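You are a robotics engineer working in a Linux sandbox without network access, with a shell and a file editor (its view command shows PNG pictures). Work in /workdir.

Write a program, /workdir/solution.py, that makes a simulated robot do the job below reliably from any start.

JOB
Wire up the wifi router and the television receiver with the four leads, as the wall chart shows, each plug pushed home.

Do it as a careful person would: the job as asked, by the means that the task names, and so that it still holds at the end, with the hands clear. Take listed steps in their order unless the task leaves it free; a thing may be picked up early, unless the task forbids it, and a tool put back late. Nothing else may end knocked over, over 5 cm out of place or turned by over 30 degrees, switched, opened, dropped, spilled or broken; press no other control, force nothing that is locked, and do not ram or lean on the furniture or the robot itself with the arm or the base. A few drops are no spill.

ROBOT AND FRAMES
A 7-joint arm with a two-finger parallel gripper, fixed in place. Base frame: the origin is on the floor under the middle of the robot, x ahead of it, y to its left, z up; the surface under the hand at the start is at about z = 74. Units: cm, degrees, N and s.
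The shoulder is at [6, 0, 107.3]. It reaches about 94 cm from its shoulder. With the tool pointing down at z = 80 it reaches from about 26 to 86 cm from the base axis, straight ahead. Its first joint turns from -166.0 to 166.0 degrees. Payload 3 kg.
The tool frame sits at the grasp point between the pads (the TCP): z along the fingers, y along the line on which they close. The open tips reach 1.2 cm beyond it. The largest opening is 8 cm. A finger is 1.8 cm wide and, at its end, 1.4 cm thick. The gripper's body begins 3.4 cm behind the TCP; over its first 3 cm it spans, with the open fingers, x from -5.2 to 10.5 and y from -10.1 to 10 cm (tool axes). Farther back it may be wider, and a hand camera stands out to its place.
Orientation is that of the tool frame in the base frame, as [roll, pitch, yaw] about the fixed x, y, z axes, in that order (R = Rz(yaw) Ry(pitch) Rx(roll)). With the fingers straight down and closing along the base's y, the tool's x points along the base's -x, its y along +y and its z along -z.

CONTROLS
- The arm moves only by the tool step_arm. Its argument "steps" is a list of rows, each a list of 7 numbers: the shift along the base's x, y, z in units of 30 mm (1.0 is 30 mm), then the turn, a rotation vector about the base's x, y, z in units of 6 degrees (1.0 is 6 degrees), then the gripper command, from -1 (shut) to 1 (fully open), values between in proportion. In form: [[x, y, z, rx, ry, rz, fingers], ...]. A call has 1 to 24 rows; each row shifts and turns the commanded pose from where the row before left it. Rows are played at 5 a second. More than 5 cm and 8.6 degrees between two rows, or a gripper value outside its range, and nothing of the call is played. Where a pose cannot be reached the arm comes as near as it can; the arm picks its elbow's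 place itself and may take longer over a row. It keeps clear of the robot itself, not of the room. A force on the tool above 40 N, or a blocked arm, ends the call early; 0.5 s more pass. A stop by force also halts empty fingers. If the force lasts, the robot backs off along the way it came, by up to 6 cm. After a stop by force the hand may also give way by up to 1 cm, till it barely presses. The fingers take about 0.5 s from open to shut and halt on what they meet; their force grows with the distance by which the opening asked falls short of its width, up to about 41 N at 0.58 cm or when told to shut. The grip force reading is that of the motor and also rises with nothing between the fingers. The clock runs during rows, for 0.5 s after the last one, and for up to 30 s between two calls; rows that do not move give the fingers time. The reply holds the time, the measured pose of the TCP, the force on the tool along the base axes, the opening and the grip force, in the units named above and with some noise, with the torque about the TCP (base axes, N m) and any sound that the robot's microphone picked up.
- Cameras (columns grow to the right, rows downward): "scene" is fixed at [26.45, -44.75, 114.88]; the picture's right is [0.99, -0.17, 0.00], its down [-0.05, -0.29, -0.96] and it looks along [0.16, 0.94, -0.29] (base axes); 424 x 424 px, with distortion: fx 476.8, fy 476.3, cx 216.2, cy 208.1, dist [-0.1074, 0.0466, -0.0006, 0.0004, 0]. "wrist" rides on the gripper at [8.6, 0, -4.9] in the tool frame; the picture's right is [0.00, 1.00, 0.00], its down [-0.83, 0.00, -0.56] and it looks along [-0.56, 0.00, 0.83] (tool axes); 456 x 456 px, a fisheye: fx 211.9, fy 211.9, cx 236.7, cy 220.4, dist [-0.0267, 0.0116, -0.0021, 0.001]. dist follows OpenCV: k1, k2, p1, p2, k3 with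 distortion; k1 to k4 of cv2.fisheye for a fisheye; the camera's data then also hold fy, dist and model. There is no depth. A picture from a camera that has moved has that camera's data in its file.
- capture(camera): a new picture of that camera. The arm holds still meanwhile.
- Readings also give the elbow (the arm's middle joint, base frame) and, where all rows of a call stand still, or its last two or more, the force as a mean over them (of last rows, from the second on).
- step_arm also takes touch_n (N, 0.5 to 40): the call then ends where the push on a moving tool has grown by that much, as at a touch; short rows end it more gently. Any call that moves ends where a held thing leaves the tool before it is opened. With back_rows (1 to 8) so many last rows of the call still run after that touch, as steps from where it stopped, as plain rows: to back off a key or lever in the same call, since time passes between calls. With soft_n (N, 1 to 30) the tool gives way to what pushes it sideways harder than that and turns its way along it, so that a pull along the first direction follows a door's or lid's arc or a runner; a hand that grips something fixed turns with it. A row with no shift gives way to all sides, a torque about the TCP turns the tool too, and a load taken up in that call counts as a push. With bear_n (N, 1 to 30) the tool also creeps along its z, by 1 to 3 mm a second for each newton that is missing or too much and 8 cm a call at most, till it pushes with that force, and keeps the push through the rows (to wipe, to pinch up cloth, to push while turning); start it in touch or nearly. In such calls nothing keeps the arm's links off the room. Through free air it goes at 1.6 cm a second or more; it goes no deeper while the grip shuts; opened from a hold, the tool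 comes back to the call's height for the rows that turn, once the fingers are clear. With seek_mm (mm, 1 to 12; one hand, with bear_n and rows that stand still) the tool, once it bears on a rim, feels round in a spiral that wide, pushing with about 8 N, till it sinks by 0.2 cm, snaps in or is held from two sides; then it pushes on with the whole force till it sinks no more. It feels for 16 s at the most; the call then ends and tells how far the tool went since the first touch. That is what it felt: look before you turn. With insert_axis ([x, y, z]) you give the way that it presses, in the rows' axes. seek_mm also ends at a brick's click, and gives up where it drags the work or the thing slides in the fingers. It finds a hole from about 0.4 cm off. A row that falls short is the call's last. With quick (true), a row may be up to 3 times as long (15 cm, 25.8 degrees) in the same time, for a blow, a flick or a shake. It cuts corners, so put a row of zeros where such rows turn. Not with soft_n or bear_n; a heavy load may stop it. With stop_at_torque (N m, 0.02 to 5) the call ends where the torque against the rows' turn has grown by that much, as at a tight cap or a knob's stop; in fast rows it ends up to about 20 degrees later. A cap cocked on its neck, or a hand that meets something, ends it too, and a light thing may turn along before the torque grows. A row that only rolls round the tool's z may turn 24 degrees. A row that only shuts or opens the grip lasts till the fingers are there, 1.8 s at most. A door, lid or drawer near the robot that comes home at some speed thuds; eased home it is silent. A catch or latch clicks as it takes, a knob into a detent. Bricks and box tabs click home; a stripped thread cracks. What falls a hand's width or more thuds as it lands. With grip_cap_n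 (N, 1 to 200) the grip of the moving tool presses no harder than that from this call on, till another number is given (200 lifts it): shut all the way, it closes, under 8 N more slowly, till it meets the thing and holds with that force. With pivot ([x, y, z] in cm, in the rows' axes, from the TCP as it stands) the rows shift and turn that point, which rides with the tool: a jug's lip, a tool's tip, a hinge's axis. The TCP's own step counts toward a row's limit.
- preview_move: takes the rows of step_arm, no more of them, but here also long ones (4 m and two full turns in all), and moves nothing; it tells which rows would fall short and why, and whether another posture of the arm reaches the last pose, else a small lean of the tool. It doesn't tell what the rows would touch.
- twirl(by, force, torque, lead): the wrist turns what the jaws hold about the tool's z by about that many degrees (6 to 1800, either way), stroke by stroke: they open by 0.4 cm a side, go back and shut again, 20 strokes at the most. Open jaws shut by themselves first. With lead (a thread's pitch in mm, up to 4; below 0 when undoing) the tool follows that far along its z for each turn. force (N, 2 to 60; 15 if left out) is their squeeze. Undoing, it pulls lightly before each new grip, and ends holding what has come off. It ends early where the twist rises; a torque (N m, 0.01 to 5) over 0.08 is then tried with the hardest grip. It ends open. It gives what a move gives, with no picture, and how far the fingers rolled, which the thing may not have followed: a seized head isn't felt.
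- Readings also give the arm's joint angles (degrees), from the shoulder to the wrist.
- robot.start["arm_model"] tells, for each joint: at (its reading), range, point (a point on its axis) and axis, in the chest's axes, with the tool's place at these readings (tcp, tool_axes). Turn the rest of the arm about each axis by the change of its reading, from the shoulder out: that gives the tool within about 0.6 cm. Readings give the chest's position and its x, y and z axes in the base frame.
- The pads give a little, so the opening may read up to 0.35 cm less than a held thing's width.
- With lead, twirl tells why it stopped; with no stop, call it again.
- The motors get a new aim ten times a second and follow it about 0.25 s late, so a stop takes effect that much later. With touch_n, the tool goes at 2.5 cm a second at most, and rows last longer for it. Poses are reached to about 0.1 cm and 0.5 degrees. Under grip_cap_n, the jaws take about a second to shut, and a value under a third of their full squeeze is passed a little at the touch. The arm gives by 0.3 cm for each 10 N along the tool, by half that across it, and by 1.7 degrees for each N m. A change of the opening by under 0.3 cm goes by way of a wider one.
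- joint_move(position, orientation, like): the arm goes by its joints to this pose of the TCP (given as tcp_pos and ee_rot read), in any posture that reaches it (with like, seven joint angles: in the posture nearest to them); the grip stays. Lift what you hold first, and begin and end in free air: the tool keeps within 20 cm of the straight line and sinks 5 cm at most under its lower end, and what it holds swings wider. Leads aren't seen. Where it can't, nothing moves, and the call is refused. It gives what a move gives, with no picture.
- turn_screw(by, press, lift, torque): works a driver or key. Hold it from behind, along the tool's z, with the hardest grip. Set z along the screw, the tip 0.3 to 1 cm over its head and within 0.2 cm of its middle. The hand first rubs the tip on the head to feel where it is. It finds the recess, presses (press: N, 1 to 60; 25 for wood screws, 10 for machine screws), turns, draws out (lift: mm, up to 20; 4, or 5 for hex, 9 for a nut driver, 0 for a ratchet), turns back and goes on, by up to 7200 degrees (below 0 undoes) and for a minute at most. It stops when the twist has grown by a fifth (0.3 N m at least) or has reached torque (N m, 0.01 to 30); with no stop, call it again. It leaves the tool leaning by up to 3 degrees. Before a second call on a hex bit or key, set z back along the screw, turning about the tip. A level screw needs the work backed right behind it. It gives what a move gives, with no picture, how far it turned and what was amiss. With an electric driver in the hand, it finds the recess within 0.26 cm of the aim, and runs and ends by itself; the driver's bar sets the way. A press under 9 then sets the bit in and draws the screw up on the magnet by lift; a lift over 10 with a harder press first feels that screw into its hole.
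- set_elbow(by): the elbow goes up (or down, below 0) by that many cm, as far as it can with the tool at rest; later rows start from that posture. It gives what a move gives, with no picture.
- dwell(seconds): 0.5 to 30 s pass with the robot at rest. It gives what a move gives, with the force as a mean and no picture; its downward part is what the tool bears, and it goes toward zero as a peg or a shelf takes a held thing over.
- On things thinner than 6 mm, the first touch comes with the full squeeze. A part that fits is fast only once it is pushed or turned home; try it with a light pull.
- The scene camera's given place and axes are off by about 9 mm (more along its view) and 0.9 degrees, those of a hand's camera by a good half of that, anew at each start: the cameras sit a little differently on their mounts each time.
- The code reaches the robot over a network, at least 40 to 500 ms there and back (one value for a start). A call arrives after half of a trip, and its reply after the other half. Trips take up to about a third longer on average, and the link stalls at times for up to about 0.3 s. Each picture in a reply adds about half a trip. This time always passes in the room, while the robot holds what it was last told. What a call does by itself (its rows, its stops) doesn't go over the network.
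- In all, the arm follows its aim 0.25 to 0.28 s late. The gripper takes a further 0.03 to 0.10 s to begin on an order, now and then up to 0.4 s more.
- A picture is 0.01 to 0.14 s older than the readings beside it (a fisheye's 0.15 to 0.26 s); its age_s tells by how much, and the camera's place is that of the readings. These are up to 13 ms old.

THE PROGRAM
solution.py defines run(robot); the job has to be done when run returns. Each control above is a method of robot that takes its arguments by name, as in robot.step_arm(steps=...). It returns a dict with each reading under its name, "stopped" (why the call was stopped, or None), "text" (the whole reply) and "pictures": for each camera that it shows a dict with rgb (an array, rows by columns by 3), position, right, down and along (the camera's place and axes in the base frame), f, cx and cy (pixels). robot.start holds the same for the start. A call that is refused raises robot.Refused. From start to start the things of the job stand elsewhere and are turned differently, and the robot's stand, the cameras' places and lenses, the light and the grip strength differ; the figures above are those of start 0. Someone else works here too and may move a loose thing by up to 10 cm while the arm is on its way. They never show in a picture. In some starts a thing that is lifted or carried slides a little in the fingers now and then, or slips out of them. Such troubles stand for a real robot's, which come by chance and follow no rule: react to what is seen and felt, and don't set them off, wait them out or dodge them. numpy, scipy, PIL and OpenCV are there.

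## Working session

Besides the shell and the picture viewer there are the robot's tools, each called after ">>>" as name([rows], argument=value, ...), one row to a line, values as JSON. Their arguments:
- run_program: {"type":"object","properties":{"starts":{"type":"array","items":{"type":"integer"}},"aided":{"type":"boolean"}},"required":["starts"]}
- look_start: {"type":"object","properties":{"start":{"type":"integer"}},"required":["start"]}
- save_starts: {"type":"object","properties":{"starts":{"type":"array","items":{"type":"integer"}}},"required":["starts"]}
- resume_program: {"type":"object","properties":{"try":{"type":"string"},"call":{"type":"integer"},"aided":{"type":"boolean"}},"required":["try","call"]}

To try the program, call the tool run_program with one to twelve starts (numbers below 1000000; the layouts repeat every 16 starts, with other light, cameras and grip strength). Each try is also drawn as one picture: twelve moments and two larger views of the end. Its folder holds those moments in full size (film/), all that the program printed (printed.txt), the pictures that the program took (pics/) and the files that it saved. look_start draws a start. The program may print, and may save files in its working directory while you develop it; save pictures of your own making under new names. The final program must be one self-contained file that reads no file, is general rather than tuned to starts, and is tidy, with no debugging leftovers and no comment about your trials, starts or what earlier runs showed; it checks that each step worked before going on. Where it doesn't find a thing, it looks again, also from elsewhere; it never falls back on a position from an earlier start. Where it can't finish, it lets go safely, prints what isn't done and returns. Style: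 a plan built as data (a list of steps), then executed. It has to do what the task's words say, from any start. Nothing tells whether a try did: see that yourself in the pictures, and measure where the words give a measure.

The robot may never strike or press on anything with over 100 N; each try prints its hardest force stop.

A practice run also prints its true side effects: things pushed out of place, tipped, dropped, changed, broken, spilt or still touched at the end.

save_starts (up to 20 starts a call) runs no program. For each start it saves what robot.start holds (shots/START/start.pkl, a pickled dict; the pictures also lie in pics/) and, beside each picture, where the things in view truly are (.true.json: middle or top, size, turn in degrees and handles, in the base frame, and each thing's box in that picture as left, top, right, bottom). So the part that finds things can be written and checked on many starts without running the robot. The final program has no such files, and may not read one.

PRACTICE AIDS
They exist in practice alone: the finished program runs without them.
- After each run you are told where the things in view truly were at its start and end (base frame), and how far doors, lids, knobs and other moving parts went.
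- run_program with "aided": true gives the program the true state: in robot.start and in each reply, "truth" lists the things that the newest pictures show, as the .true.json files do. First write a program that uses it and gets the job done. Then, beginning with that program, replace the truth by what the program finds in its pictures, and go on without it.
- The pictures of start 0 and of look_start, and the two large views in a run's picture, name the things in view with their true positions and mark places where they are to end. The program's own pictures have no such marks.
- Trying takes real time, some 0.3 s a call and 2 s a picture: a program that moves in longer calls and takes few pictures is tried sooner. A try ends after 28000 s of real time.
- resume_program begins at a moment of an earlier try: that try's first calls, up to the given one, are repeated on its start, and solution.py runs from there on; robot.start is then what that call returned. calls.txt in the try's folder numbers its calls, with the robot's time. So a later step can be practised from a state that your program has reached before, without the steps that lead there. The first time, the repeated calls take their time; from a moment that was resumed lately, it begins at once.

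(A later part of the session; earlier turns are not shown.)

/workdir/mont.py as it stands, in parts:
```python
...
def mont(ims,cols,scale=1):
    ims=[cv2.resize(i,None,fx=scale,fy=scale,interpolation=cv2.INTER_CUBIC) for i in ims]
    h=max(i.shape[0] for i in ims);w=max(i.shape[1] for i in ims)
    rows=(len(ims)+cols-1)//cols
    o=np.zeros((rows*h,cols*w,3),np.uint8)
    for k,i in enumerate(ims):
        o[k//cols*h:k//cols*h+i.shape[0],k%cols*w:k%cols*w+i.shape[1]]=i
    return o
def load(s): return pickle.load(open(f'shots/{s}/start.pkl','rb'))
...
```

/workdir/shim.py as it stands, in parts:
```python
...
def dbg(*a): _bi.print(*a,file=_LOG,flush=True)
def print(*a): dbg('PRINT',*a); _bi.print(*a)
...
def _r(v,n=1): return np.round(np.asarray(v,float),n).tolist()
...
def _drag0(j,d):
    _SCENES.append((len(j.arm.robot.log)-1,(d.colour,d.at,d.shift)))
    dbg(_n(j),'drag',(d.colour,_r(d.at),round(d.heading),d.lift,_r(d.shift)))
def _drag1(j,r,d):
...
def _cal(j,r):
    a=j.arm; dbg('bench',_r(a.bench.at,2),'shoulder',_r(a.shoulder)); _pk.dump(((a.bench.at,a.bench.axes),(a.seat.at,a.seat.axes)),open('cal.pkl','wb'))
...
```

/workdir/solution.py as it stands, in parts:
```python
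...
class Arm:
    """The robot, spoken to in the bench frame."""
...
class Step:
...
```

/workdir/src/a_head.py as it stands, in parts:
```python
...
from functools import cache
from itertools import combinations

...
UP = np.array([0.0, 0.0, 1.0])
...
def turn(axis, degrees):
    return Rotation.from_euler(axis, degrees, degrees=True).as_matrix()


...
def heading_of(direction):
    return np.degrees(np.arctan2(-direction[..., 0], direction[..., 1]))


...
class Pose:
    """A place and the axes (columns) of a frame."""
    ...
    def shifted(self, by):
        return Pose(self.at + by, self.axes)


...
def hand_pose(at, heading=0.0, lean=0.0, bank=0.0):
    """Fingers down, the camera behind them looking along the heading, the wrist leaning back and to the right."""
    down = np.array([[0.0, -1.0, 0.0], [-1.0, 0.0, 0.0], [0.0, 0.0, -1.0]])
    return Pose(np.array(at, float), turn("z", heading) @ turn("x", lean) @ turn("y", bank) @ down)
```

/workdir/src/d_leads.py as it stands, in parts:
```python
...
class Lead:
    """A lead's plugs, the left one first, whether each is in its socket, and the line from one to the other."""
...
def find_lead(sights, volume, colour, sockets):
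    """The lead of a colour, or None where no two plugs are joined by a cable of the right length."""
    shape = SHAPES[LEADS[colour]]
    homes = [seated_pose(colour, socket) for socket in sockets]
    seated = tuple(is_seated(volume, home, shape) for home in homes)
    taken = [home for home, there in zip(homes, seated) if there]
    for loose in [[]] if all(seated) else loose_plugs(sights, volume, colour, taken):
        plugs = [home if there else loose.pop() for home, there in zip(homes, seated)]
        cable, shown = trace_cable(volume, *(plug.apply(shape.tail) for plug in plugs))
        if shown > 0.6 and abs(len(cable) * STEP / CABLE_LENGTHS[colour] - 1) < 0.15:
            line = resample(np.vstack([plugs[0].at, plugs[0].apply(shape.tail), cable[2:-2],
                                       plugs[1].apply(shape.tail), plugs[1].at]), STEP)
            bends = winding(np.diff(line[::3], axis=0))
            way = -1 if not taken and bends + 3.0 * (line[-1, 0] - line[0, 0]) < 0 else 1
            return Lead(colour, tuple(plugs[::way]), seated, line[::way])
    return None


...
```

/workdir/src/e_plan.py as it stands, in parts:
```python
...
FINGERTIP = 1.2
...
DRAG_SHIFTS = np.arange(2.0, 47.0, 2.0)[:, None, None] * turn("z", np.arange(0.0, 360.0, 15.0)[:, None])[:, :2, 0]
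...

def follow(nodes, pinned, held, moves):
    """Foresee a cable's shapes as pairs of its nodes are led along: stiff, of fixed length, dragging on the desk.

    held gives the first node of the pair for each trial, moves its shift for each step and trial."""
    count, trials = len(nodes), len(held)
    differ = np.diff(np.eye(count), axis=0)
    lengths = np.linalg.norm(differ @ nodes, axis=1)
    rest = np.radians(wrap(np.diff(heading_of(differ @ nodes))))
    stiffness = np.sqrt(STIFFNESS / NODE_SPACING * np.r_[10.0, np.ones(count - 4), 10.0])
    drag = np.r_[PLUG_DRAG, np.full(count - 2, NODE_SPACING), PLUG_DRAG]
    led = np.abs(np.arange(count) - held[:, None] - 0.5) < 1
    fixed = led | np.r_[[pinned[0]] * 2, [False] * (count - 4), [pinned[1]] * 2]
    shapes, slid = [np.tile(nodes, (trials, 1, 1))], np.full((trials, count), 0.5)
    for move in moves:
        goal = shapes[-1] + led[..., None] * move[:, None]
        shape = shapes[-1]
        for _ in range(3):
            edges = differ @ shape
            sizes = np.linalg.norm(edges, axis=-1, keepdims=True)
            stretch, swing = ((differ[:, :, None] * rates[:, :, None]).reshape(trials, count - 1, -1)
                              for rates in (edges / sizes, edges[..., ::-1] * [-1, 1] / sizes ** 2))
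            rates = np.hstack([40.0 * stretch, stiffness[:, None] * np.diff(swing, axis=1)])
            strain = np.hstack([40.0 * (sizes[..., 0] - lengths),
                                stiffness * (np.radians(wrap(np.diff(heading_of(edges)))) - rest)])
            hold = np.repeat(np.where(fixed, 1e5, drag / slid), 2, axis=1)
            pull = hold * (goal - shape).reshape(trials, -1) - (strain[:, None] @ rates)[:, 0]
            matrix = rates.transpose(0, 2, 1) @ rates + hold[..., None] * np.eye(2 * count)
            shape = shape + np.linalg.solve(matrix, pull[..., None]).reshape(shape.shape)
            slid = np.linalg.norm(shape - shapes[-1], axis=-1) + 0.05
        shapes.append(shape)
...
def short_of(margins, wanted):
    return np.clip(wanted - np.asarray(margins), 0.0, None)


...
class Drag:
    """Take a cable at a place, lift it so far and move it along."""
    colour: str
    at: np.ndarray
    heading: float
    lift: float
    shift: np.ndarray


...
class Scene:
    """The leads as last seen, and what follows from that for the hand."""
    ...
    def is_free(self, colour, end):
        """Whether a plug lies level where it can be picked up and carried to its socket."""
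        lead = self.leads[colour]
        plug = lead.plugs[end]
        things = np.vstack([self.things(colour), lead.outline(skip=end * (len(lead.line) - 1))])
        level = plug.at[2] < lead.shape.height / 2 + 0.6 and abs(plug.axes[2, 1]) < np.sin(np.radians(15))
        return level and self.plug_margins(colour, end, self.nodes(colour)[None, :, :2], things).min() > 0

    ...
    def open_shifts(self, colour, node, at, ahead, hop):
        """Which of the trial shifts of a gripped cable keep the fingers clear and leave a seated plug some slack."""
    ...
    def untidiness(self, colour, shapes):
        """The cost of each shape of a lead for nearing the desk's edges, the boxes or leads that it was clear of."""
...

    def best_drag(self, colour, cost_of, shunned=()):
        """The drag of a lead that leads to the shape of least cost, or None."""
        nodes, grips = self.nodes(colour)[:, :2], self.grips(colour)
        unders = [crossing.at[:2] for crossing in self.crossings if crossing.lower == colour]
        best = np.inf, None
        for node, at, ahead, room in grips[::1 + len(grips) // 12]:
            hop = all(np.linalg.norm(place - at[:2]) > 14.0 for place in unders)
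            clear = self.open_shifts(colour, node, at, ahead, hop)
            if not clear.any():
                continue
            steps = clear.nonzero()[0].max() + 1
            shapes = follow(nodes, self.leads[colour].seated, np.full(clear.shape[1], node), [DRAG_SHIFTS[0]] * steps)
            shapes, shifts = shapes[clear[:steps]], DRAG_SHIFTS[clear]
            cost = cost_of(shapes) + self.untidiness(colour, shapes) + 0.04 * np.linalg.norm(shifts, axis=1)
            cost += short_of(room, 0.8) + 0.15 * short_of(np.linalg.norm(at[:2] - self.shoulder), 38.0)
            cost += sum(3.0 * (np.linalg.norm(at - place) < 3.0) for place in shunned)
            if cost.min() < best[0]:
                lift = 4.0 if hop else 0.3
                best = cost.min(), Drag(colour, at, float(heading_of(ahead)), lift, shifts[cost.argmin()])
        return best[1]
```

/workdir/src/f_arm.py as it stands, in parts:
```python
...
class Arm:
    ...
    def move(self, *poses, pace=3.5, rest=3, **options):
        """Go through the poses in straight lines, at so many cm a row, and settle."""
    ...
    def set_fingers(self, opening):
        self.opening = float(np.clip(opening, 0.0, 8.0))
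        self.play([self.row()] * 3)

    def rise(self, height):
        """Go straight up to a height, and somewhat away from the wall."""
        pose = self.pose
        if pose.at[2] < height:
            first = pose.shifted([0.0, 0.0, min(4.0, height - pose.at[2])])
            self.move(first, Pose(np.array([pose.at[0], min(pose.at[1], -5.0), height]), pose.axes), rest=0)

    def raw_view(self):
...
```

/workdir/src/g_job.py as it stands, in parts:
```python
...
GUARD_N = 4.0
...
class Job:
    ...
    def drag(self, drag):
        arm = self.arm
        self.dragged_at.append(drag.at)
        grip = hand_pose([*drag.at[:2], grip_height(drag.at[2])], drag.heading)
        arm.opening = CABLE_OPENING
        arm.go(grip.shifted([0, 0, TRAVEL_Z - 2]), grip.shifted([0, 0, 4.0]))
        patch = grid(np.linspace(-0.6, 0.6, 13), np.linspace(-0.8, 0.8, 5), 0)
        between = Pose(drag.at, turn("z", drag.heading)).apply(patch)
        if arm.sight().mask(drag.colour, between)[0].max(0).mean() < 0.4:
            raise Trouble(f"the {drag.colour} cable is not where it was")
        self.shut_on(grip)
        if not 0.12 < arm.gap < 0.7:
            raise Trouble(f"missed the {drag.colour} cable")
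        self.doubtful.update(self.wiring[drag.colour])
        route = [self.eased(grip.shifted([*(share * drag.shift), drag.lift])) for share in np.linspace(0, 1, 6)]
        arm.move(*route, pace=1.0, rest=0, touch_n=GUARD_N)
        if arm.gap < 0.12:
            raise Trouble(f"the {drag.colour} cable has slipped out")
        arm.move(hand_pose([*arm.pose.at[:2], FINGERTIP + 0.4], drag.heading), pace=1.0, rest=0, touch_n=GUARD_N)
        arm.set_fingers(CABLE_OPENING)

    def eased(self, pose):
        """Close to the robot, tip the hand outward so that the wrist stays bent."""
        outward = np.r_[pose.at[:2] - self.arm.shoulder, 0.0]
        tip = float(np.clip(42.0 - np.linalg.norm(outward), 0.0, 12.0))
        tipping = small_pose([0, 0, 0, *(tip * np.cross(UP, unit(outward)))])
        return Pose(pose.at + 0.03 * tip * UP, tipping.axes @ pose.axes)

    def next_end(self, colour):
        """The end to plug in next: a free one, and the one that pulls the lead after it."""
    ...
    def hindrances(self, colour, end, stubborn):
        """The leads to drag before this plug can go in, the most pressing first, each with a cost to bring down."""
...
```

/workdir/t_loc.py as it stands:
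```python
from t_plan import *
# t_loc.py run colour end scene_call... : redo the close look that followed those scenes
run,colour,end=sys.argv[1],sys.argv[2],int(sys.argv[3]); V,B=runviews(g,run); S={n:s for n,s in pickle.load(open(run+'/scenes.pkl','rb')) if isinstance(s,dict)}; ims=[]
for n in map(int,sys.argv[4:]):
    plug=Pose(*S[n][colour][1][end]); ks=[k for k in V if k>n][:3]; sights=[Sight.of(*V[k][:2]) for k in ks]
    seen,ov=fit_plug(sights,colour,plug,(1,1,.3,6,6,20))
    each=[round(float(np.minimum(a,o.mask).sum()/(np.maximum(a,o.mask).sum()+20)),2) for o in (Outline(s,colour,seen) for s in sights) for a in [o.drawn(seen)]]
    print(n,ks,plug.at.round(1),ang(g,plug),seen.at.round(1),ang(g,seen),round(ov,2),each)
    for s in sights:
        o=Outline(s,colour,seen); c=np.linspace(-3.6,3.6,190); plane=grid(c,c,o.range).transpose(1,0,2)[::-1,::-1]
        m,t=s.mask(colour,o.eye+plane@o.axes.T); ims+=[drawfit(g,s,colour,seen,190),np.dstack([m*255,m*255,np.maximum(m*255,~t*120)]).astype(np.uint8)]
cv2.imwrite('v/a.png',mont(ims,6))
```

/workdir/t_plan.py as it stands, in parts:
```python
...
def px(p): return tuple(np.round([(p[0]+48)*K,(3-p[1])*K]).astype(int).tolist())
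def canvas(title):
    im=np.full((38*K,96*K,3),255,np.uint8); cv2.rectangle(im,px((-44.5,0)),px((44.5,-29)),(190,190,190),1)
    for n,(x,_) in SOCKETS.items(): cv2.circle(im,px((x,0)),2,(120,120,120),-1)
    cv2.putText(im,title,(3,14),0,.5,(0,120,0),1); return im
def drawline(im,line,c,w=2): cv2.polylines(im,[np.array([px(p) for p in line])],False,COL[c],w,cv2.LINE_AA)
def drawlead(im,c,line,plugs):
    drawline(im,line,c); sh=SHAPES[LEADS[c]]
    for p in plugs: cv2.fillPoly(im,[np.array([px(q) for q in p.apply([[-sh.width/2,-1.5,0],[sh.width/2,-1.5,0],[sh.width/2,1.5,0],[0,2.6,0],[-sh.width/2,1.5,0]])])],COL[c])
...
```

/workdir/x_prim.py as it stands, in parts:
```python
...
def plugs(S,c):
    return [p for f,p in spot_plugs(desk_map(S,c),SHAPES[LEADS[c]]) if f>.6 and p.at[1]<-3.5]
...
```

View /workdir/v/a.png

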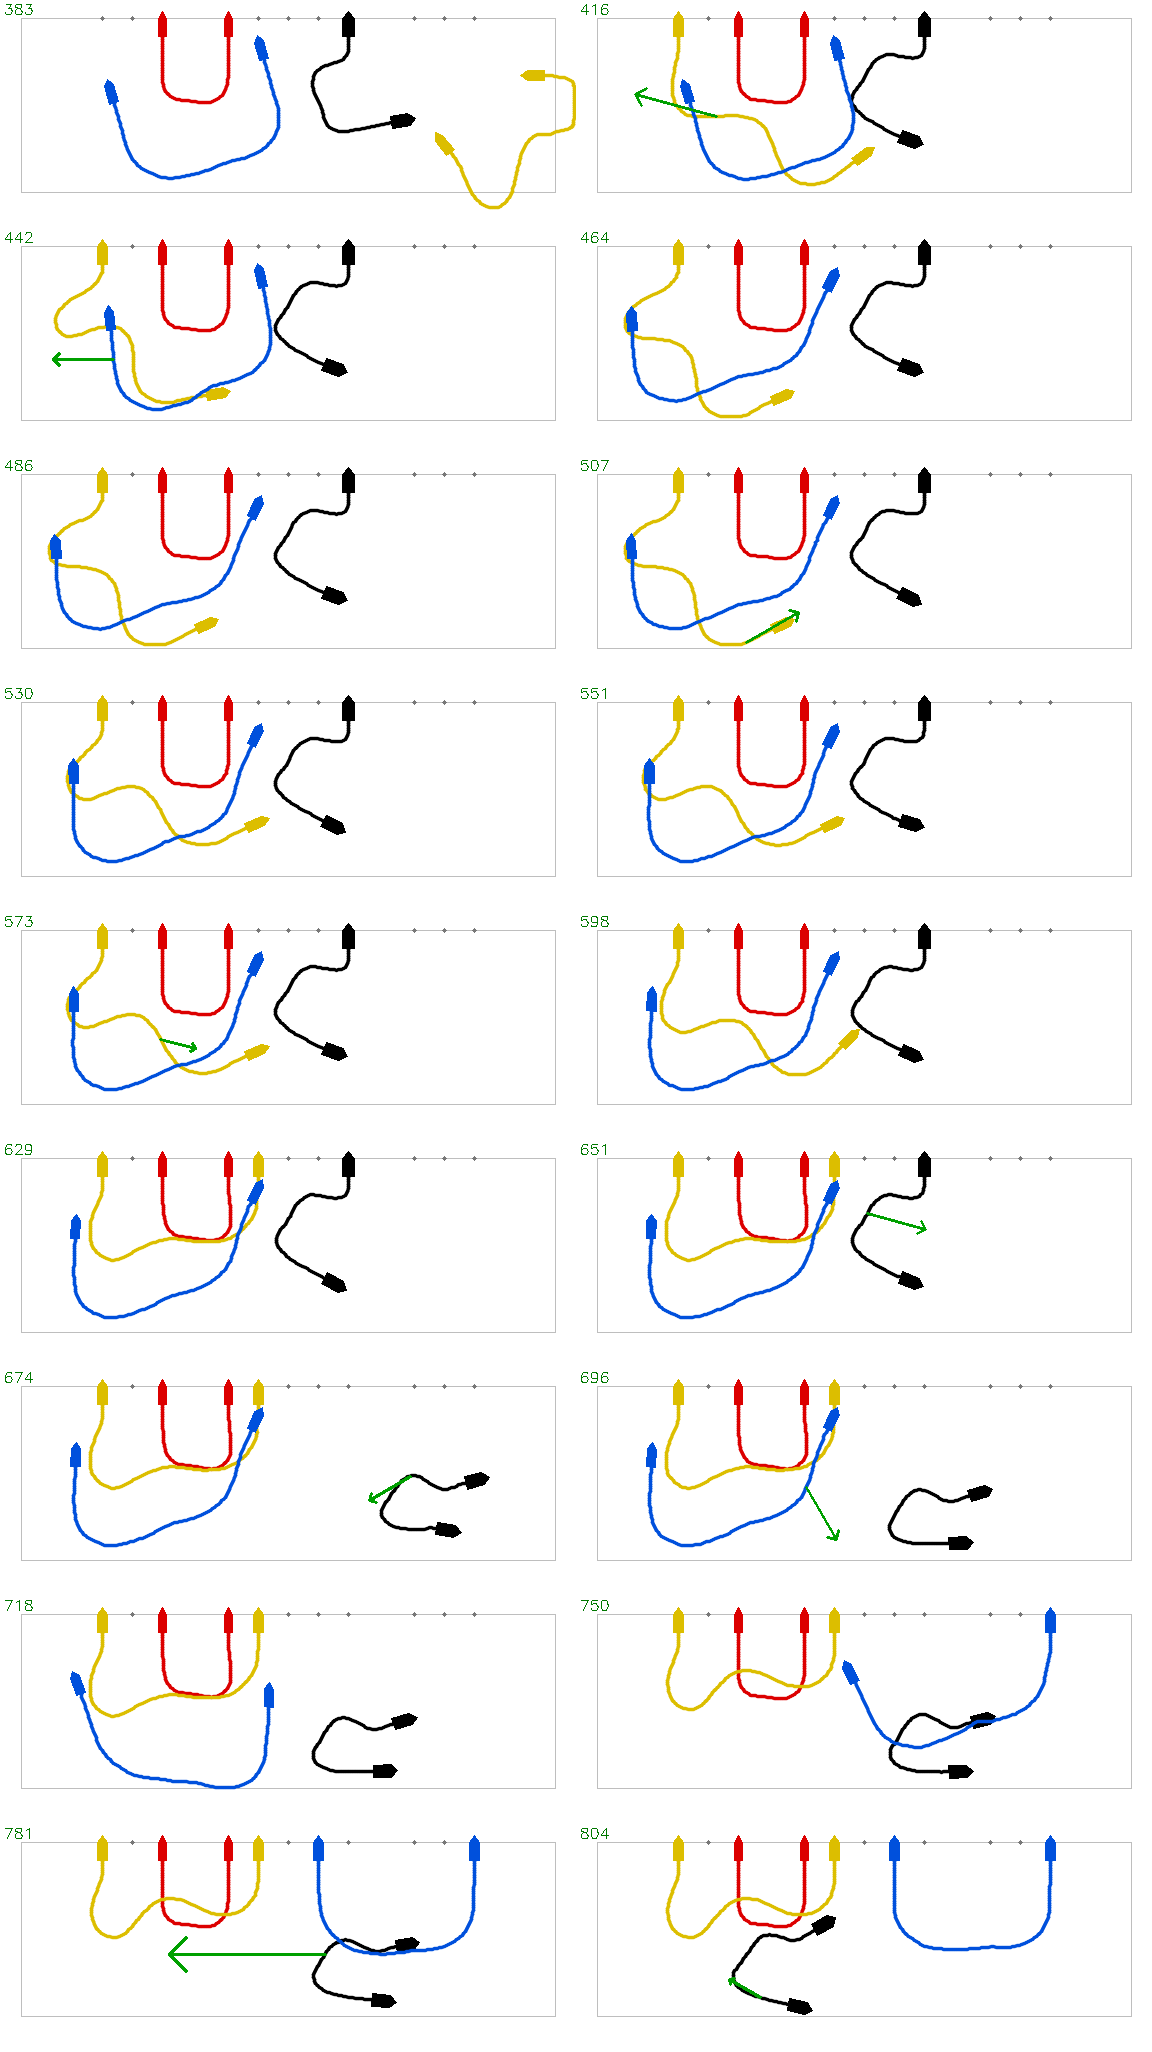

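```bash
cd /workdir && python - <<'E'
def sub(f,a,b):
    s=open(f).read(); assert s.count(a)==1,(f,a,s.count(a)); open(f,'w').write(s.replace(a,b))
G,P,D,A='src/g_job.py','src/e_plan.py','src/d_leads.py','src/f_arm.py'
sub(A,'''        """Go straight up to a height, and somewhat away from the wall."""
        pose = self.pose
        if pose.at[2] < height:
            first = pose.shifted([0.0, 0.0, min(4.0, height - pose.at[2])])
            self.move(first, Pose(np.array([pose.at[0], min(pose.at[1], -5.0), height]), pose.axes), rest=0)
''','''        """Draw the fingers straight up, open them wide so that nothing clings, and go on up away from the wall."""
        pose = self.pose
        if pose.at[2] < height - 0.5:
            self.move(pose.shifted(min(4.0, height - pose.at[2]) * UP), rest=0)
            self.set_fingers(8.0)
            self.move(Pose(np.array([pose.at[0], min(pose.at[1], -5.0), height]), pose.axes), rest=0)
''')
sub(D,"""            return Lead(colour, tuple(plugs[::way]), seated, line[::way])
""","""            at_home = [np.linalg.norm(plug.at - home.at) < 1.0 for plug, home in zip(plugs[::way], homes)]
            return Lead(colour, tuple(plugs[::way]), tuple(map(bool, at_home)), line[::way])
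""")
sub(P,'''def follow(nodes, pinned, held, moves):
    """Foresee a cable's shapes as pairs of its nodes are led along: stiff, of fixed length, dragging on the desk.

    held gives the first node of the pair for each trial, moves its shift for each step and trial."""
    count, trials = len(nodes), len(held)
''','''def follow(nodes, pinned, held, steps, shifts, swing=0.0):
    """Foresee a cable's shapes as a pair of its nodes is led along: stiff, of fixed length, dragging on the desk.

    held is the first node of the pair. At each step it turns by the swing and moves by one of the trial shifts."""
    count, trials = len(nodes), len(shifts)
''')
sub(P,"led = np.abs(np.arange(count) - held[:, None] - 0.5) < 1","led = np.isin(np.arange(count), (held, held + 1))")
sub(P,"""    for move in moves:
        goal = shapes[-1] + led[..., None] * move[:, None]
        shape = shapes[-1]
""","""    for _ in range(steps):
        shape, goal = shapes[-1], shapes[-1].copy()
        middle = shape[:, led].mean(1, keepdims=True)
        goal[:, led] = middle + shifts[:, None] + (shape[:, led] - middle) @ turn("z", swing)[:2, :2].T
""")
sub(P,'''    """Take a cable at a place, lift it so far and move it along."""''','''    """Take a cable at a place, lift it so far, turn it by the swing and move it along."""''')
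sub(P,"    lift: float\n","    lift: float\n    swing: float\n")
s=open(P).read(); a=s.index("    def best_drag")
s=s[:a]+'''    def best_drag(self, colour, cost_of, tried):
        """The drag of a lead that leads to the shape of least cost, or None.

        The places of earlier drags are shunned, and after two of them the cable may be turned as well."""
        nodes, seated, grips = self.nodes(colour)[:, :2], self.leads[colour].seated, self.grips(colour)
        unders = [crossing.at[:2] for crossing in self.crossings if crossing.lower == colour]
        swings = (0.0, 45.0, -45.0) if len(tried) > 1 else (0.0,)
        best = np.inf, None
        for (node, at, ahead, room), swing in product(grips[::1 + len(grips) // 12], swings):
            hop = all(np.linalg.norm(place - at[:2]) > 14.0 for place in unders)
            clear = self.open_shifts(colour, node, at, turn("z", swing)[:2, :2] @ ahead, hop)
            if not clear.any():
                continue
            steps = clear.nonzero()[0].max() + 1
            turned = follow(nodes, seated, node, 4, np.zeros((1, 2)), swing / 4)[-1, 0]
            shapes, shifts = follow(turned, seated, node, steps, DRAG_SHIFTS[0])[clear[:steps]], DRAG_SHIFTS[clear]
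            cost = cost_of(shapes) + self.untidiness(colour, shapes) + 0.04 * np.linalg.norm(shifts, axis=1)
            cost += 0.01 * abs(swing) + short_of(room, 0.8)
            cost += 0.15 * short_of(np.linalg.norm(at[:2] - self.shoulder), 38.0)
            cost += sum(3.0 * (np.linalg.norm(at - place) < 3.0) for place in tried)
            if cost.min() < best[0]:
                lift = 4.0 if hop else 0.3
                best = cost.min(), Drag(colour, at, float(heading_of(ahead)), lift, swing, shifts[cost.argmin()])
        return best[1]


'''
open(P,'w').write(s)
sub('src/a_head.py',"from itertools import combinations","from itertools import combinations, product")
sub(G,"""        route = [self.eased(grip.shifted([*(share * drag.shift), drag.lift])) for share in np.linspace(0, 1, 6)]
        arm.move(*route, pace=1.0, rest=0, touch_n=GUARD_N)
""","""        turned = hand_pose(grip.at + drag.lift * UP, drag.heading + drag.swing)
        route = [grip.shifted(drag.lift * UP), *map(turned.shifted, np.linspace((0, 0, 0), (*drag.shift, 0), 6))]
        arm.move(*map(self.eased, route), pace=1.0, rest=0, touch_n=GUARD_N)
""")
sub(G,"""        arm.move(hand_pose([*arm.pose.at[:2], FINGERTIP + 0.4], drag.heading), pace=1.0, rest=0, touch_n=GUARD_N)
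""","""        down = hand_pose([*arm.pose.at[:2], FINGERTIP + 0.45], heading_of(-arm.pose.axes[:, 0]))
        arm.move(down, pace=1.0, rest=0, touch_n=GUARD_N)
""")
sub('shim.py',"d.lift,_r(d.shift)","d.lift,d.swing,_r(d.shift)")
E
awk 'length>120{print FILENAME": "FNR": "$0}' src/*.py
cat > t_alt.py <<'E'
from t_plan import *
run,colour,tried=sys.argv[1],sys.argv[2],int(sys.argv[3]); S={n:s for n,s in pickle.load(open(run+'/scenes.pkl','rb')) if isinstance(s,dict)}; ims=[]
for n in map(int,sys.argv[4:]):
    leads={c:Lead(c,tuple(Pose(*p) for p in plugs),seated,line) for c,(line,plugs,seated) in S[n].items()}
    job=Job.__new__(Job); job.wiring=W; job.scene=sc=Scene(leads,[],{},W,np.array([3.4,-59.8])); job.dragged_at=[np.zeros(3)]*tried
    im=canvas(str(n)); ims.append(im); e=job.next_end(colour); t=time.time()
    for c,l in leads.items(): drawlead(im,c,l.line,l.plugs)
    print(n,'free',sc.is_free(colour,e),end=' ')
    for h in job.hindrances(colour,e,True):
        d=sc.best_drag(*h,job.dragged_at); print(h[0],h[1].__name__,d and (d.at.round(1),d.lift,d.swing,d.shift.round(1)),round(time.time()-t,1))
        if d:
            cv2.arrowedLine(im,px(d.at),px(d.at[:2]+d.shift),(0,160,0),2,tipLength=.15)
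            nodes=sc.nodes(d.colour)[:,:2]; m=np.linalg.norm((nodes[1:]+nodes[:-1])/2-d.at[:2],axis=1).argmin(); k=int(round(np.linalg.norm(d.shift)/2)); st=leads[d.colour].seated
            drawline(im,follow(follow(nodes,st,m,4,np.zeros((1,2)),d.swing/4)[-1,0],st,m,k,d.shift[None]/k)[-1,0],d.colour,1); break
cv2.imwrite('v/a.png',mont(ims,2))
E
python t_alt.py runs/015_start91 black 2 199 221 270 416 674 718 804 827; python t_loc.py runs/015_start91 black 1 338 2>&1 | tail -1 | cut -c1-100; python t_alt.py runs/015_start91 black 2 199 221 270 416 674 718 804 827 >/dev/null
```

```text
199 free False TypeError: type list doesn't define __round__ methodTraceback (most recent call last):
  File "/workdir/t_alt.py", line 10, in <module>
    d=sc.best_drag(*h,job.dragged_at); print(h[0],h[1].__name__,d and (d.at.round(1),d.lift,d.swing,d.shift.round(1)),round(time.time()-t,1))
  File "src", line 967, in best_drag
  File "src", line 784, in follow
  File "src", line 59, in turn
  File "scipy/spatial/transform/_rotation.pyx", line 1428, in scipy.spatial.transform._rotation.Rotation.from_euler
  File "scipy/spatial/transform/_rotation.pyx", line 536, in scipy.spatial.transform._rotation._format_angles
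ValueError: Expected float, 1D array, or 2D array for parameter `angles` corresponding to `seq`, got shape (1, 18, 38).
Traceback (most recent call last):
  File "/workdir/t_alt.py", line 10, in <module>
    d=sc.best_drag(*h,job.dragged_at); print(h[0],h[1].__name__,d and (d.at.round(1),d.lift,d.swing,d.shift.round(1)),round(time.time()-t,1))
  File "src", line 967, in best_drag
  File "src", line 784, in follow
  File "src", line 59, in turn
  File "scipy/spatial/transform/_rotation.pyx", line 1428, in scipy.spatial.transform._rotation.Rotation.from_euler
  File "scipy/spatial/transform/_rotation.pyx", line 536, in scipy.spatial.transform._rotation._format_angles
ValueError: Expected float, 1D array, or 2D array for parameter `angles` corresponding to `seq`, got shape (1, 18, 38).
```

View /workdir/v/a.png

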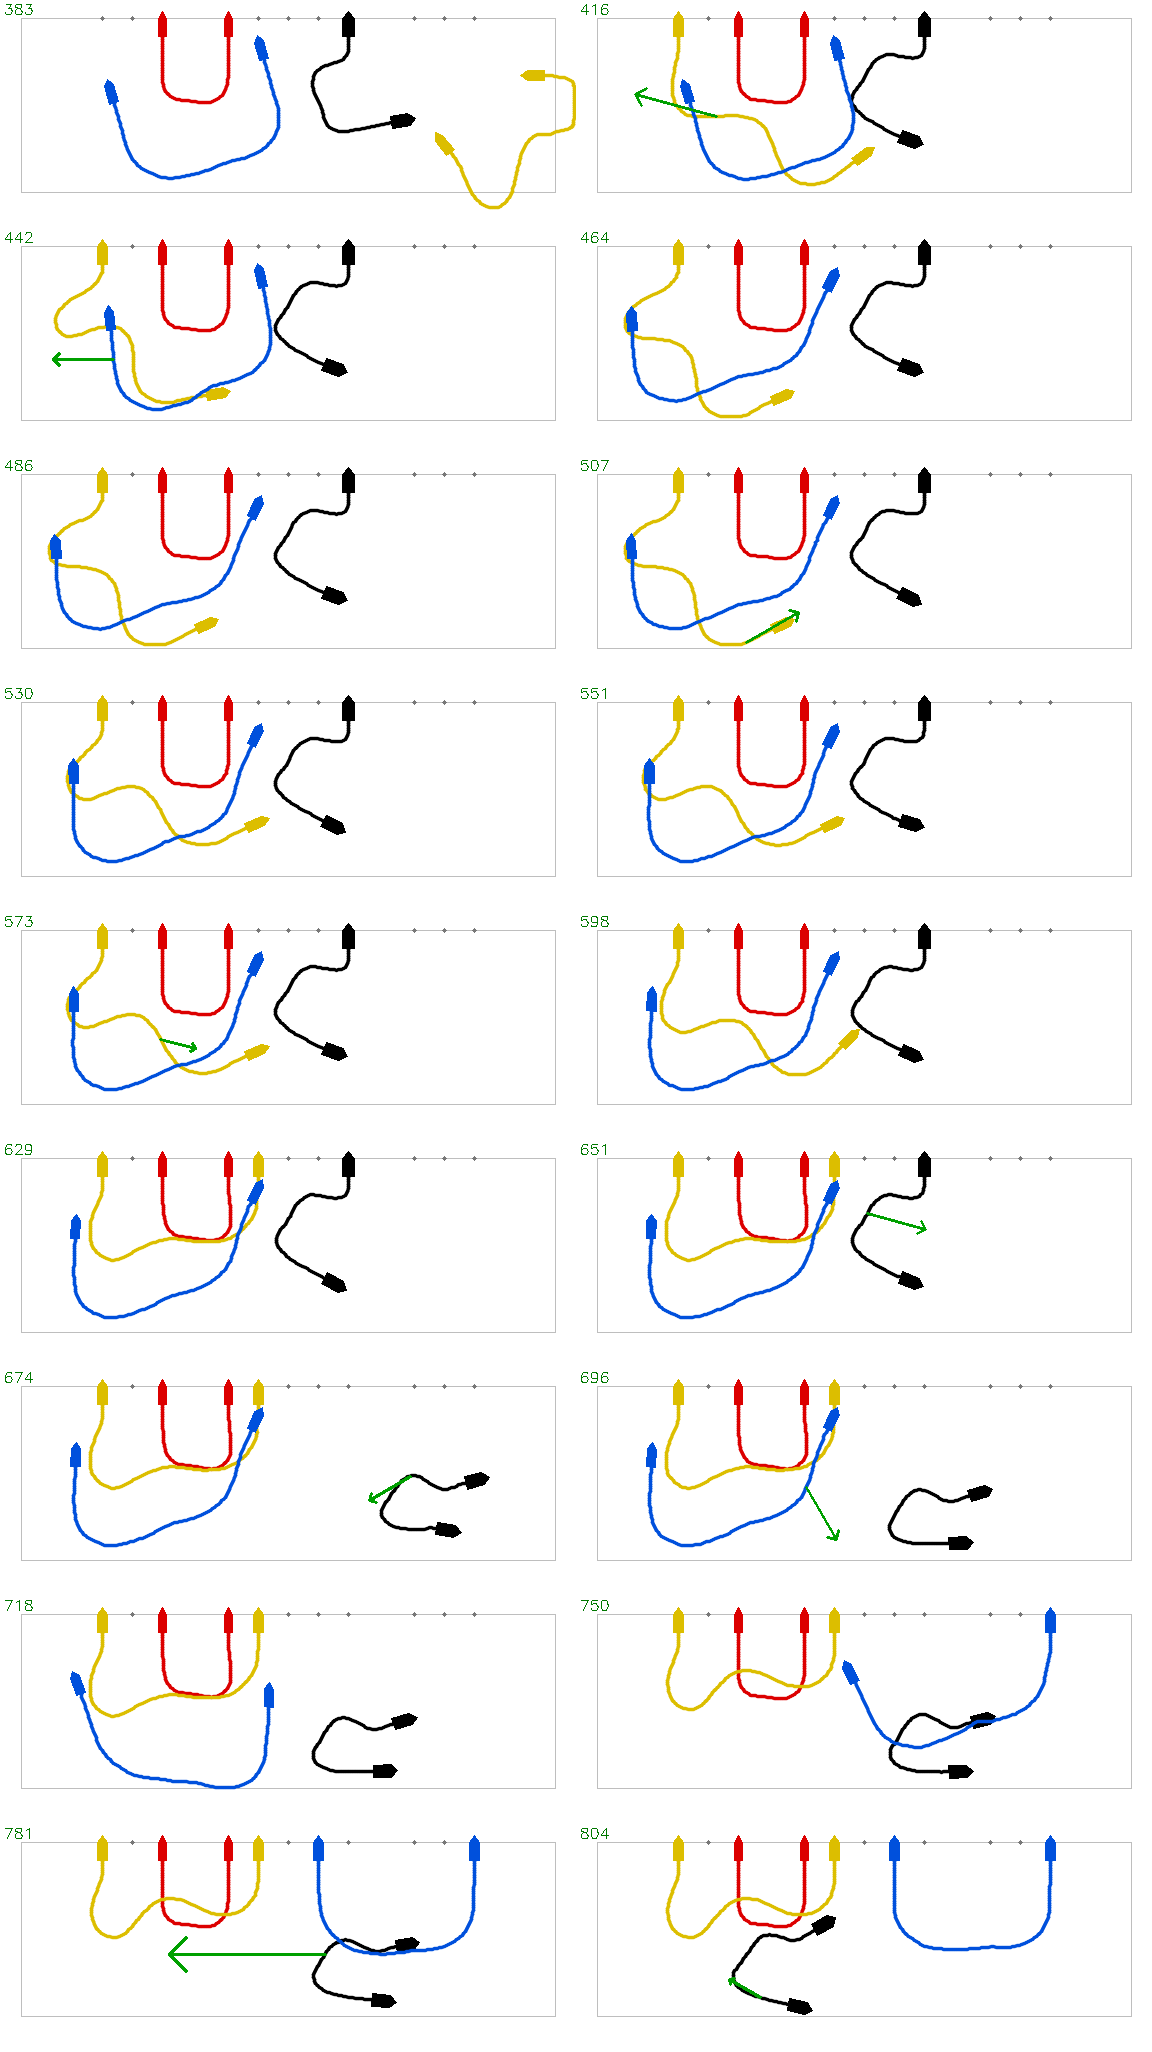

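```bash
cd /workdir && sed -i 's/stretch, swing = ((differ/stretch, slant = ((differ/; s/np.diff(swing, axis=1)/np.diff(slant, axis=1)/' src/e_plan.py && sed -i 's/round(ov,2)/np.round(ov,2)/' t_loc.py && rm v/a.png && python t_alt.py runs/015_start91 black 2 199 221 270 416 674 718 804 827
```

```text
199 free False black still_awkward (array([ 13.5, -21.1,   0.3]), 4.0, 45.0, array([0., 2.])) 0.8
221 free True black still_awkward (array([ 12.1, -21.8,   0.3]), 4.0, 45.0, array([1.4, 1.4])) 0.8
270 free True black still_awkward (array([ 12. , -21.6,   0.3]), 4.0, 45.0, array([1.7, 1. ])) 0.8
416 free True black still_awkward (array([  3.2, -18.3,   0.4]), 4.0, 45.0, array([ 3.9, -1. ])) 0.5
674 free True black still_awkward (array([ 20.4, -15. ,   1.3]), 4.0, 0.0, array([-0., -6.])) 1.4
718 free True black still_awkward (array([  4.5, -22.4,   1.1]), 4.0, 45.0, array([ 1. , -1.7])) 1.7
804 free False black still_awkward (array([-17.4, -25.8,   0.5]), 4.0, 45.0, array([-7.7, -2.1])) 2.1
827 free False black still_awkward (array([-20.8, -23.5,   0.4]), 4.0, 45.0, array([-9.7, -2.6])) 2.0
```

```bash
cd /workdir && cat > mkresume.py <<'E'
import pickle,sys,glob,re
(b,s)=pickle.load(open(sys.argv[1]+'/cal.pkl','rb')); sh=re.search(r'shoulder (\[.*\])',open(sys.argv[1]+'/dbg.txt').read())[1]
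open('solution.py','w').write(''.join(open(f).read() for f in sorted(glob.glob('src/*.py'))+['shim.py'])+f'''
def _prep(job):
    a=job.arm
    a.bench=Pose(np.array({b[0].tolist()}),np.array({b[1].tolist()})); a.seat=Pose(np.array({s[0].tolist()}),np.array({s[1].tolist()}))
    job.wiring={{'red':['router POWER','panel POWER'],'black':['panel SCREEN','receiver VIDEO'],'yellow':['router WAN','panel WIFI'],'blue':['panel FILMS','receiver LAN']}}
    _cal(job,None)
    return [Step("find the leads", job.survey, vital=True)]
preparation=_prep
Arm.shoulder=property(lambda a:np.array({sh}))
''')
E
python mkresume.py runs/015_start91; grep -E "^(220|803) " runs/015_start91/calls.txt
```

```text
220 383.1 s step_arm
803 1428.3 s step_arm
```

>>> resume_program(try="015_start91", call=220)

```text
start 91: the program ran to its end; ended at 1053 s after 364 calls; force stops 0; side effects: none; picture: runs/017_start91/film.png
truly, at the start (base frame, cm): yellow lead middle [46.6, 20.7, 74.3]; yellow plug middle [46.3, 35.1, 74.7], turned -50.0 degrees; yellow plug middle [63.0, 15.1, 74.7], turned -50.0 degrees; blue lead middle [21.5, 39.8, 74.3]; blue plug middle [16.0, 56.7, 74.7], turned -29.0 degrees; blue plug middle [38.8, 44.1, 74.7], turned -29.0 degrees; red lead middle [19.2, 43.4, 74.3]; red plug middle [23.4, 52.6, 74.6], turned -57.0 degrees; red plug middle [29.4, 43.4, 74.6], turned -57.0 degrees; black lead middle [36.2, 20.9, 74.3]; black plug middle [41.2, 29.9, 74.6], turned -62.0 degrees; black plug middle [46.4, 20.2, 74.7], turned -62.0 degrees
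truly, at the end (base frame, cm): yellow lead middle [23.8, 51.6, 75.5]; yellow plug middle [22.9, 65.6, 77.6], turned -45.0 degrees; yellow plug middle [41.3, 47.3, 77.6], turned -45.0 degrees; blue lead middle [49.0, 22.5, 75.3]; blue plug middle [48.3, 40.2, 77.5], turned -45.0 degrees; blue plug middle [66.7, 21.8, 77.6], turned -45.0 degrees; red lead middle [27.6, 48.5, 76.7]; red plug middle [29.8, 58.5, 77.6], turned -45.0 degrees; red plug middle [37.6, 50.7, 77.6], turned -45.0 degrees; black lead middle [49.6, 26.6, 76.5]; black plug middle [51.7, 36.5, 77.6], turned -45.0 degrees; black plug middle [59.5, 28.8, 77.6], turned -45.0 degrees
Done: all eight plugs are home.
```

>>> resume_program(try="015_start91", call=803)

```text
start 91: the program ran to its end; ended at 2180 s after 397 calls; force stops 2, the hardest at 40 N; side effects: none; picture: runs/018_start91/film.png
truly, at the start (base frame, cm): yellow lead middle [46.6, 20.7, 74.3]; yellow plug middle [46.3, 35.1, 74.7], turned -50.0 degrees; yellow plug middle [63.0, 15.1, 74.7], turned -50.0 degrees; blue lead middle [21.5, 39.8, 74.3]; blue plug middle [16.0, 56.7, 74.7], turned -29.0 degrees; blue plug middle [38.8, 44.1, 74.7], turned -29.0 degrees; red lead middle [19.2, 43.4, 74.3]; red plug middle [23.4, 52.6, 74.6], turned -57.0 degrees; red plug middle [29.4, 43.4, 74.6], turned -57.0 degrees; black lead middle [36.2, 20.9, 74.3]; black plug middle [41.2, 29.9, 74.6], turned -62.0 degrees; black plug middle [46.4, 20.2, 74.7], turned -62.0 degrees
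truly, at the end (base frame, cm): yellow lead middle [23.9, 51.6, 75.5]; yellow plug middle [22.9, 65.6, 77.6], turned -44.0 degrees; yellow plug middle [41.2, 47.3, 77.6], turned -45.0 degrees; blue lead middle [48.6, 22.8, 75.4]; blue plug middle [48.3, 40.2, 77.6], turned -45.0 degrees; blue plug middle [66.7, 21.8, 77.7], turned -46.0 degrees; red lead middle [27.7, 48.5, 76.7]; red plug middle [29.8, 58.5, 77.6], turned -45.0 degrees; red plug middle [37.6, 50.7, 77.6], turned -45.0 degrees; black lead middle [50.5, 26.6, 76.7]; black plug middle [59.3, 28.7, 77.7], turned 133.0 degrees; black plug middle [51.7, 36.5, 77.6], turned 135.0 degrees
black lead: the black plug does not go into receiver VIDEO; looking again
Done: all eight plugs are home.
```

```bash
cd /workdir && ls -la . src runs | head -100 && wc -l src/*.py
```

```text
.:
total 272
drwxr-xr-x  9 agent agent  4096 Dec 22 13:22 .
drwxr-xr-x 22 root  root   4096 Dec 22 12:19 ..
-rw-r--r--  1 agent agent  2754 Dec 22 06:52 dev.py
-rw-r--r--  1 agent agent   591 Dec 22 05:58 film.py
-rw-r--r--  1 agent agent  1404 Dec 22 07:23 inject.py
-rw-r--r--  1 agent agent   299 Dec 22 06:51 mkcal.py
-rw-r--r--  1 agent agent   342 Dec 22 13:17 mkexp.py
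-rw-r--r--  1 agent agent   752 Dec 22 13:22 mkresume.py
-rw-r--r--  1 agent agent   812 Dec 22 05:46 mkviews.py
-rw-r--r--  1 agent agent   716 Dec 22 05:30 mont.py
drwxr-xr-x  4 agent agent  4096 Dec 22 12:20 old
drwxr-xr-x  2 agent agent  4096 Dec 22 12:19 pics
-rw-r--r--  1 agent agent   943 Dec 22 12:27 resume.py
drwxr-xr-x 84 agent agent  4096 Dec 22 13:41 runs
-rw-r--r--  1 agent agent  4745 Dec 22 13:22 shim.py
drwxr-xr-x 18 agent agent  4096 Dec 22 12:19 shots
-rw-r--r--  1 agent agent 78355 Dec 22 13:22 solution.py
drwxr-xr-x  2 agent agent  4096 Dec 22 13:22 src
drwxr-xr-x  3 agent agent  4096 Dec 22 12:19 start0
-rw-r--r--  1 agent agent  1487 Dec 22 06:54 t_all.py
-rw-r--r--  1 agent agent  1268 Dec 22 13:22 t_alt.py
-rw-r--r--  1 agent agent   671 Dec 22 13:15 t_calls.py
-rw-r--r--  1 agent agent   505 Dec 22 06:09 t_col.py
-rw-r--r--  1 agent agent  1050 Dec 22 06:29 t_cross.py
-rw-r--r--  1 agent agent   806 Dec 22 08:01 t_depth.py
-rw-r--r--  1 agent agent   946 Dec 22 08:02 t_droop.py
-rw-r--r--  1 agent agent   624 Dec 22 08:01 t_end.py
-rw-r--r--  1 agent agent   813 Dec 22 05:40 t_find.py
-rw-r--r--  1 agent agent   910 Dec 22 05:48 t_fit.py
-rw-r--r--  1 agent agent   420 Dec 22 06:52 t_hand.py
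-rw-r--r--  1 agent agent   614 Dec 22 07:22 t_joint.py
-rw-r--r--  1 agent agent   782 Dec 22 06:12 t_kin.py
-rw-r--r--  1 agent agent   725 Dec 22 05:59 t_lay.py
-rw-r--r--  1 agent agent  1055 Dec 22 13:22 t_loc.py
-rw-r--r--  1 agent agent   608 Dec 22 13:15 t_low.py
-rw-r--r--  1 agent agent   751 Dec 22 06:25 t_model.py
-rw-r--r--  1 agent agent   627 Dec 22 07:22 t_moved.py
-rw-r--r--  1 agent agent  2576 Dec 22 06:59 t_plan.py
-rw-r--r--  1 agent agent   510 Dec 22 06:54 t_row.py
-rw-r--r--  1 agent agent  1309 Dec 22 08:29 t_same.py
-rw-r--r--  1 agent agent   963 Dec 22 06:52 t_scene.py
-rw-r--r--  1 agent agent   504 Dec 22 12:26 t_story.py
-rw-r--r--  1 agent agent  1313 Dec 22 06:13 t_trace.py
drwxr-xr-x  2 agent agent  4096 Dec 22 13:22 v
-rw-r--r--  1 agent agent  1221 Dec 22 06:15 x_cal.py
-rw-r--r--  1 agent agent  1388 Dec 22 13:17 x_level.py
-rw-r--r--  1 agent agent  2552 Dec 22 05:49 x_prim.py
-rw-r--r--  1 agent agent  2493 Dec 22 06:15 x_run.py

runs:
total 336
drwxr-xr-x 84 agent agent 4096 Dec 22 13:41 .
drwxr-xr-x  9 agent agent 4096 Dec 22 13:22 ..
drwxr-xr-x  2 agent agent 4096 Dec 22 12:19 003_start0
drwxr-xr-x  2 agent agent 4096 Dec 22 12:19 004_start0
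drwxr-xr-x  2 agent agent 4096 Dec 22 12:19 005_start0
drwxr-xr-x  2 agent agent 4096 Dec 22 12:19 006_start0
drwxr-xr-x  2 agent agent 4096 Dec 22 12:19 006_start1
drwxr-xr-x  2 agent agent 4096 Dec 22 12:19 006_start2
drwxr-xr-x  2 agent agent 4096 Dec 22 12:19 006_start3
drwxr-xr-x  2 agent agent 4096 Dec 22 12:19 006_start4
drwxr-xr-x  2 agent agent 4096 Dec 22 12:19 006_start5
drwxr-xr-x  2 agent agent 4096 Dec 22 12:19 006_start6
drwxr-xr-x  2 agent agent 4096 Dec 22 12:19 006_start7
drwxr-xr-x  2 agent agent 4096 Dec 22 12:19 007_start0
drwxr-xr-x  2 agent agent 4096 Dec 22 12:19 007_start3
drwxr-xr-x  2 agent agent 4096 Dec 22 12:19 008_start1
drwxr-xr-x  2 agent agent 4096 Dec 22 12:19 008_start10
drwxr-xr-x  2 agent agent 4096 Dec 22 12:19 008_start11
drwxr-xr-x  2 agent agent 4096 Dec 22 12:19 008_start12
drwxr-xr-x  2 agent agent 4096 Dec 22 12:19 008_start13
drwxr-xr-x  2 agent agent 4096 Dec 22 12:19 008_start14
drwxr-xr-x  2 agent agent 4096 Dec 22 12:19 008_start15
drwxr-xr-x  2 agent agent 4096 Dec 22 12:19 008_start2
drwxr-xr-x  2 agent agent 4096 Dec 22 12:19 008_start6
drwxr-xr-x  2 agent agent 4096 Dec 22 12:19 008_start7
drwxr-xr-x  2 agent agent 4096 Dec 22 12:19 008_start8
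drwxr-xr-x  2 agent agent 4096 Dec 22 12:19 008_start9
drwxr-xr-x  2 agent agent 4096 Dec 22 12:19 009_start9
drwxr-xr-x  2 agent agent 4096 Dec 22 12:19 010_start1
drwxr-xr-x  2 agent agent 4096 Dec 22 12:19 010_start11
drwxr-xr-x  2 agent agent 4096 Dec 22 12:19 010_start14
drwxr-xr-x  2 agent agent 4096 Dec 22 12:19 010_start15
drwxr-xr-x  2 agent agent 4096 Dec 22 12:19 010_start2
drwxr-xr-x  2 agent agent 4096 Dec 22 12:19 010_start6
drwxr-xr-x  2 agent agent 4096 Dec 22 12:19 010_start8
drwxr-xr-x  2 agent agent 4096 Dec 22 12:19 010_start9
drwxr-xr-x  2 agent agent 4096 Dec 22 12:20 011_start16
drwxr-xr-x  2 agent agent 4096 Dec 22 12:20 011_start19
drwxr-xr-x  2 agent agent 4096 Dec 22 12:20 011_start20
drwxr-xr-x  2 agent agent 4096 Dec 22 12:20 011_start21
drwxr-xr-x  2 agent agent 4096 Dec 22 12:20 011_start22
drwxr-xr-x  2 agent agent 4096 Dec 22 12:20 011_start23
drwxr-xr-x  2 agent agent 4096 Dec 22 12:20 011_start24
drwxr-xr-x  2 agent agent 4096 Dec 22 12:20 011_start26
drwxr-xr-x  2 agent agent 4096 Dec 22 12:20 011_start27
drwxr-xr-x  2 agent agent 4096 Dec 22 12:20 011_start28
drwxr-xr-x  2 agent agent 4096 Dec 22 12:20 011_start29
  116 src/a_head.py
   84 src/b_view.py
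  148 src/c_bench.py
  405 src/d_leads.py
  225 src/e_plan.py
   97 src/f_arm.py
  408 src/g_job.py
 1483 total
```

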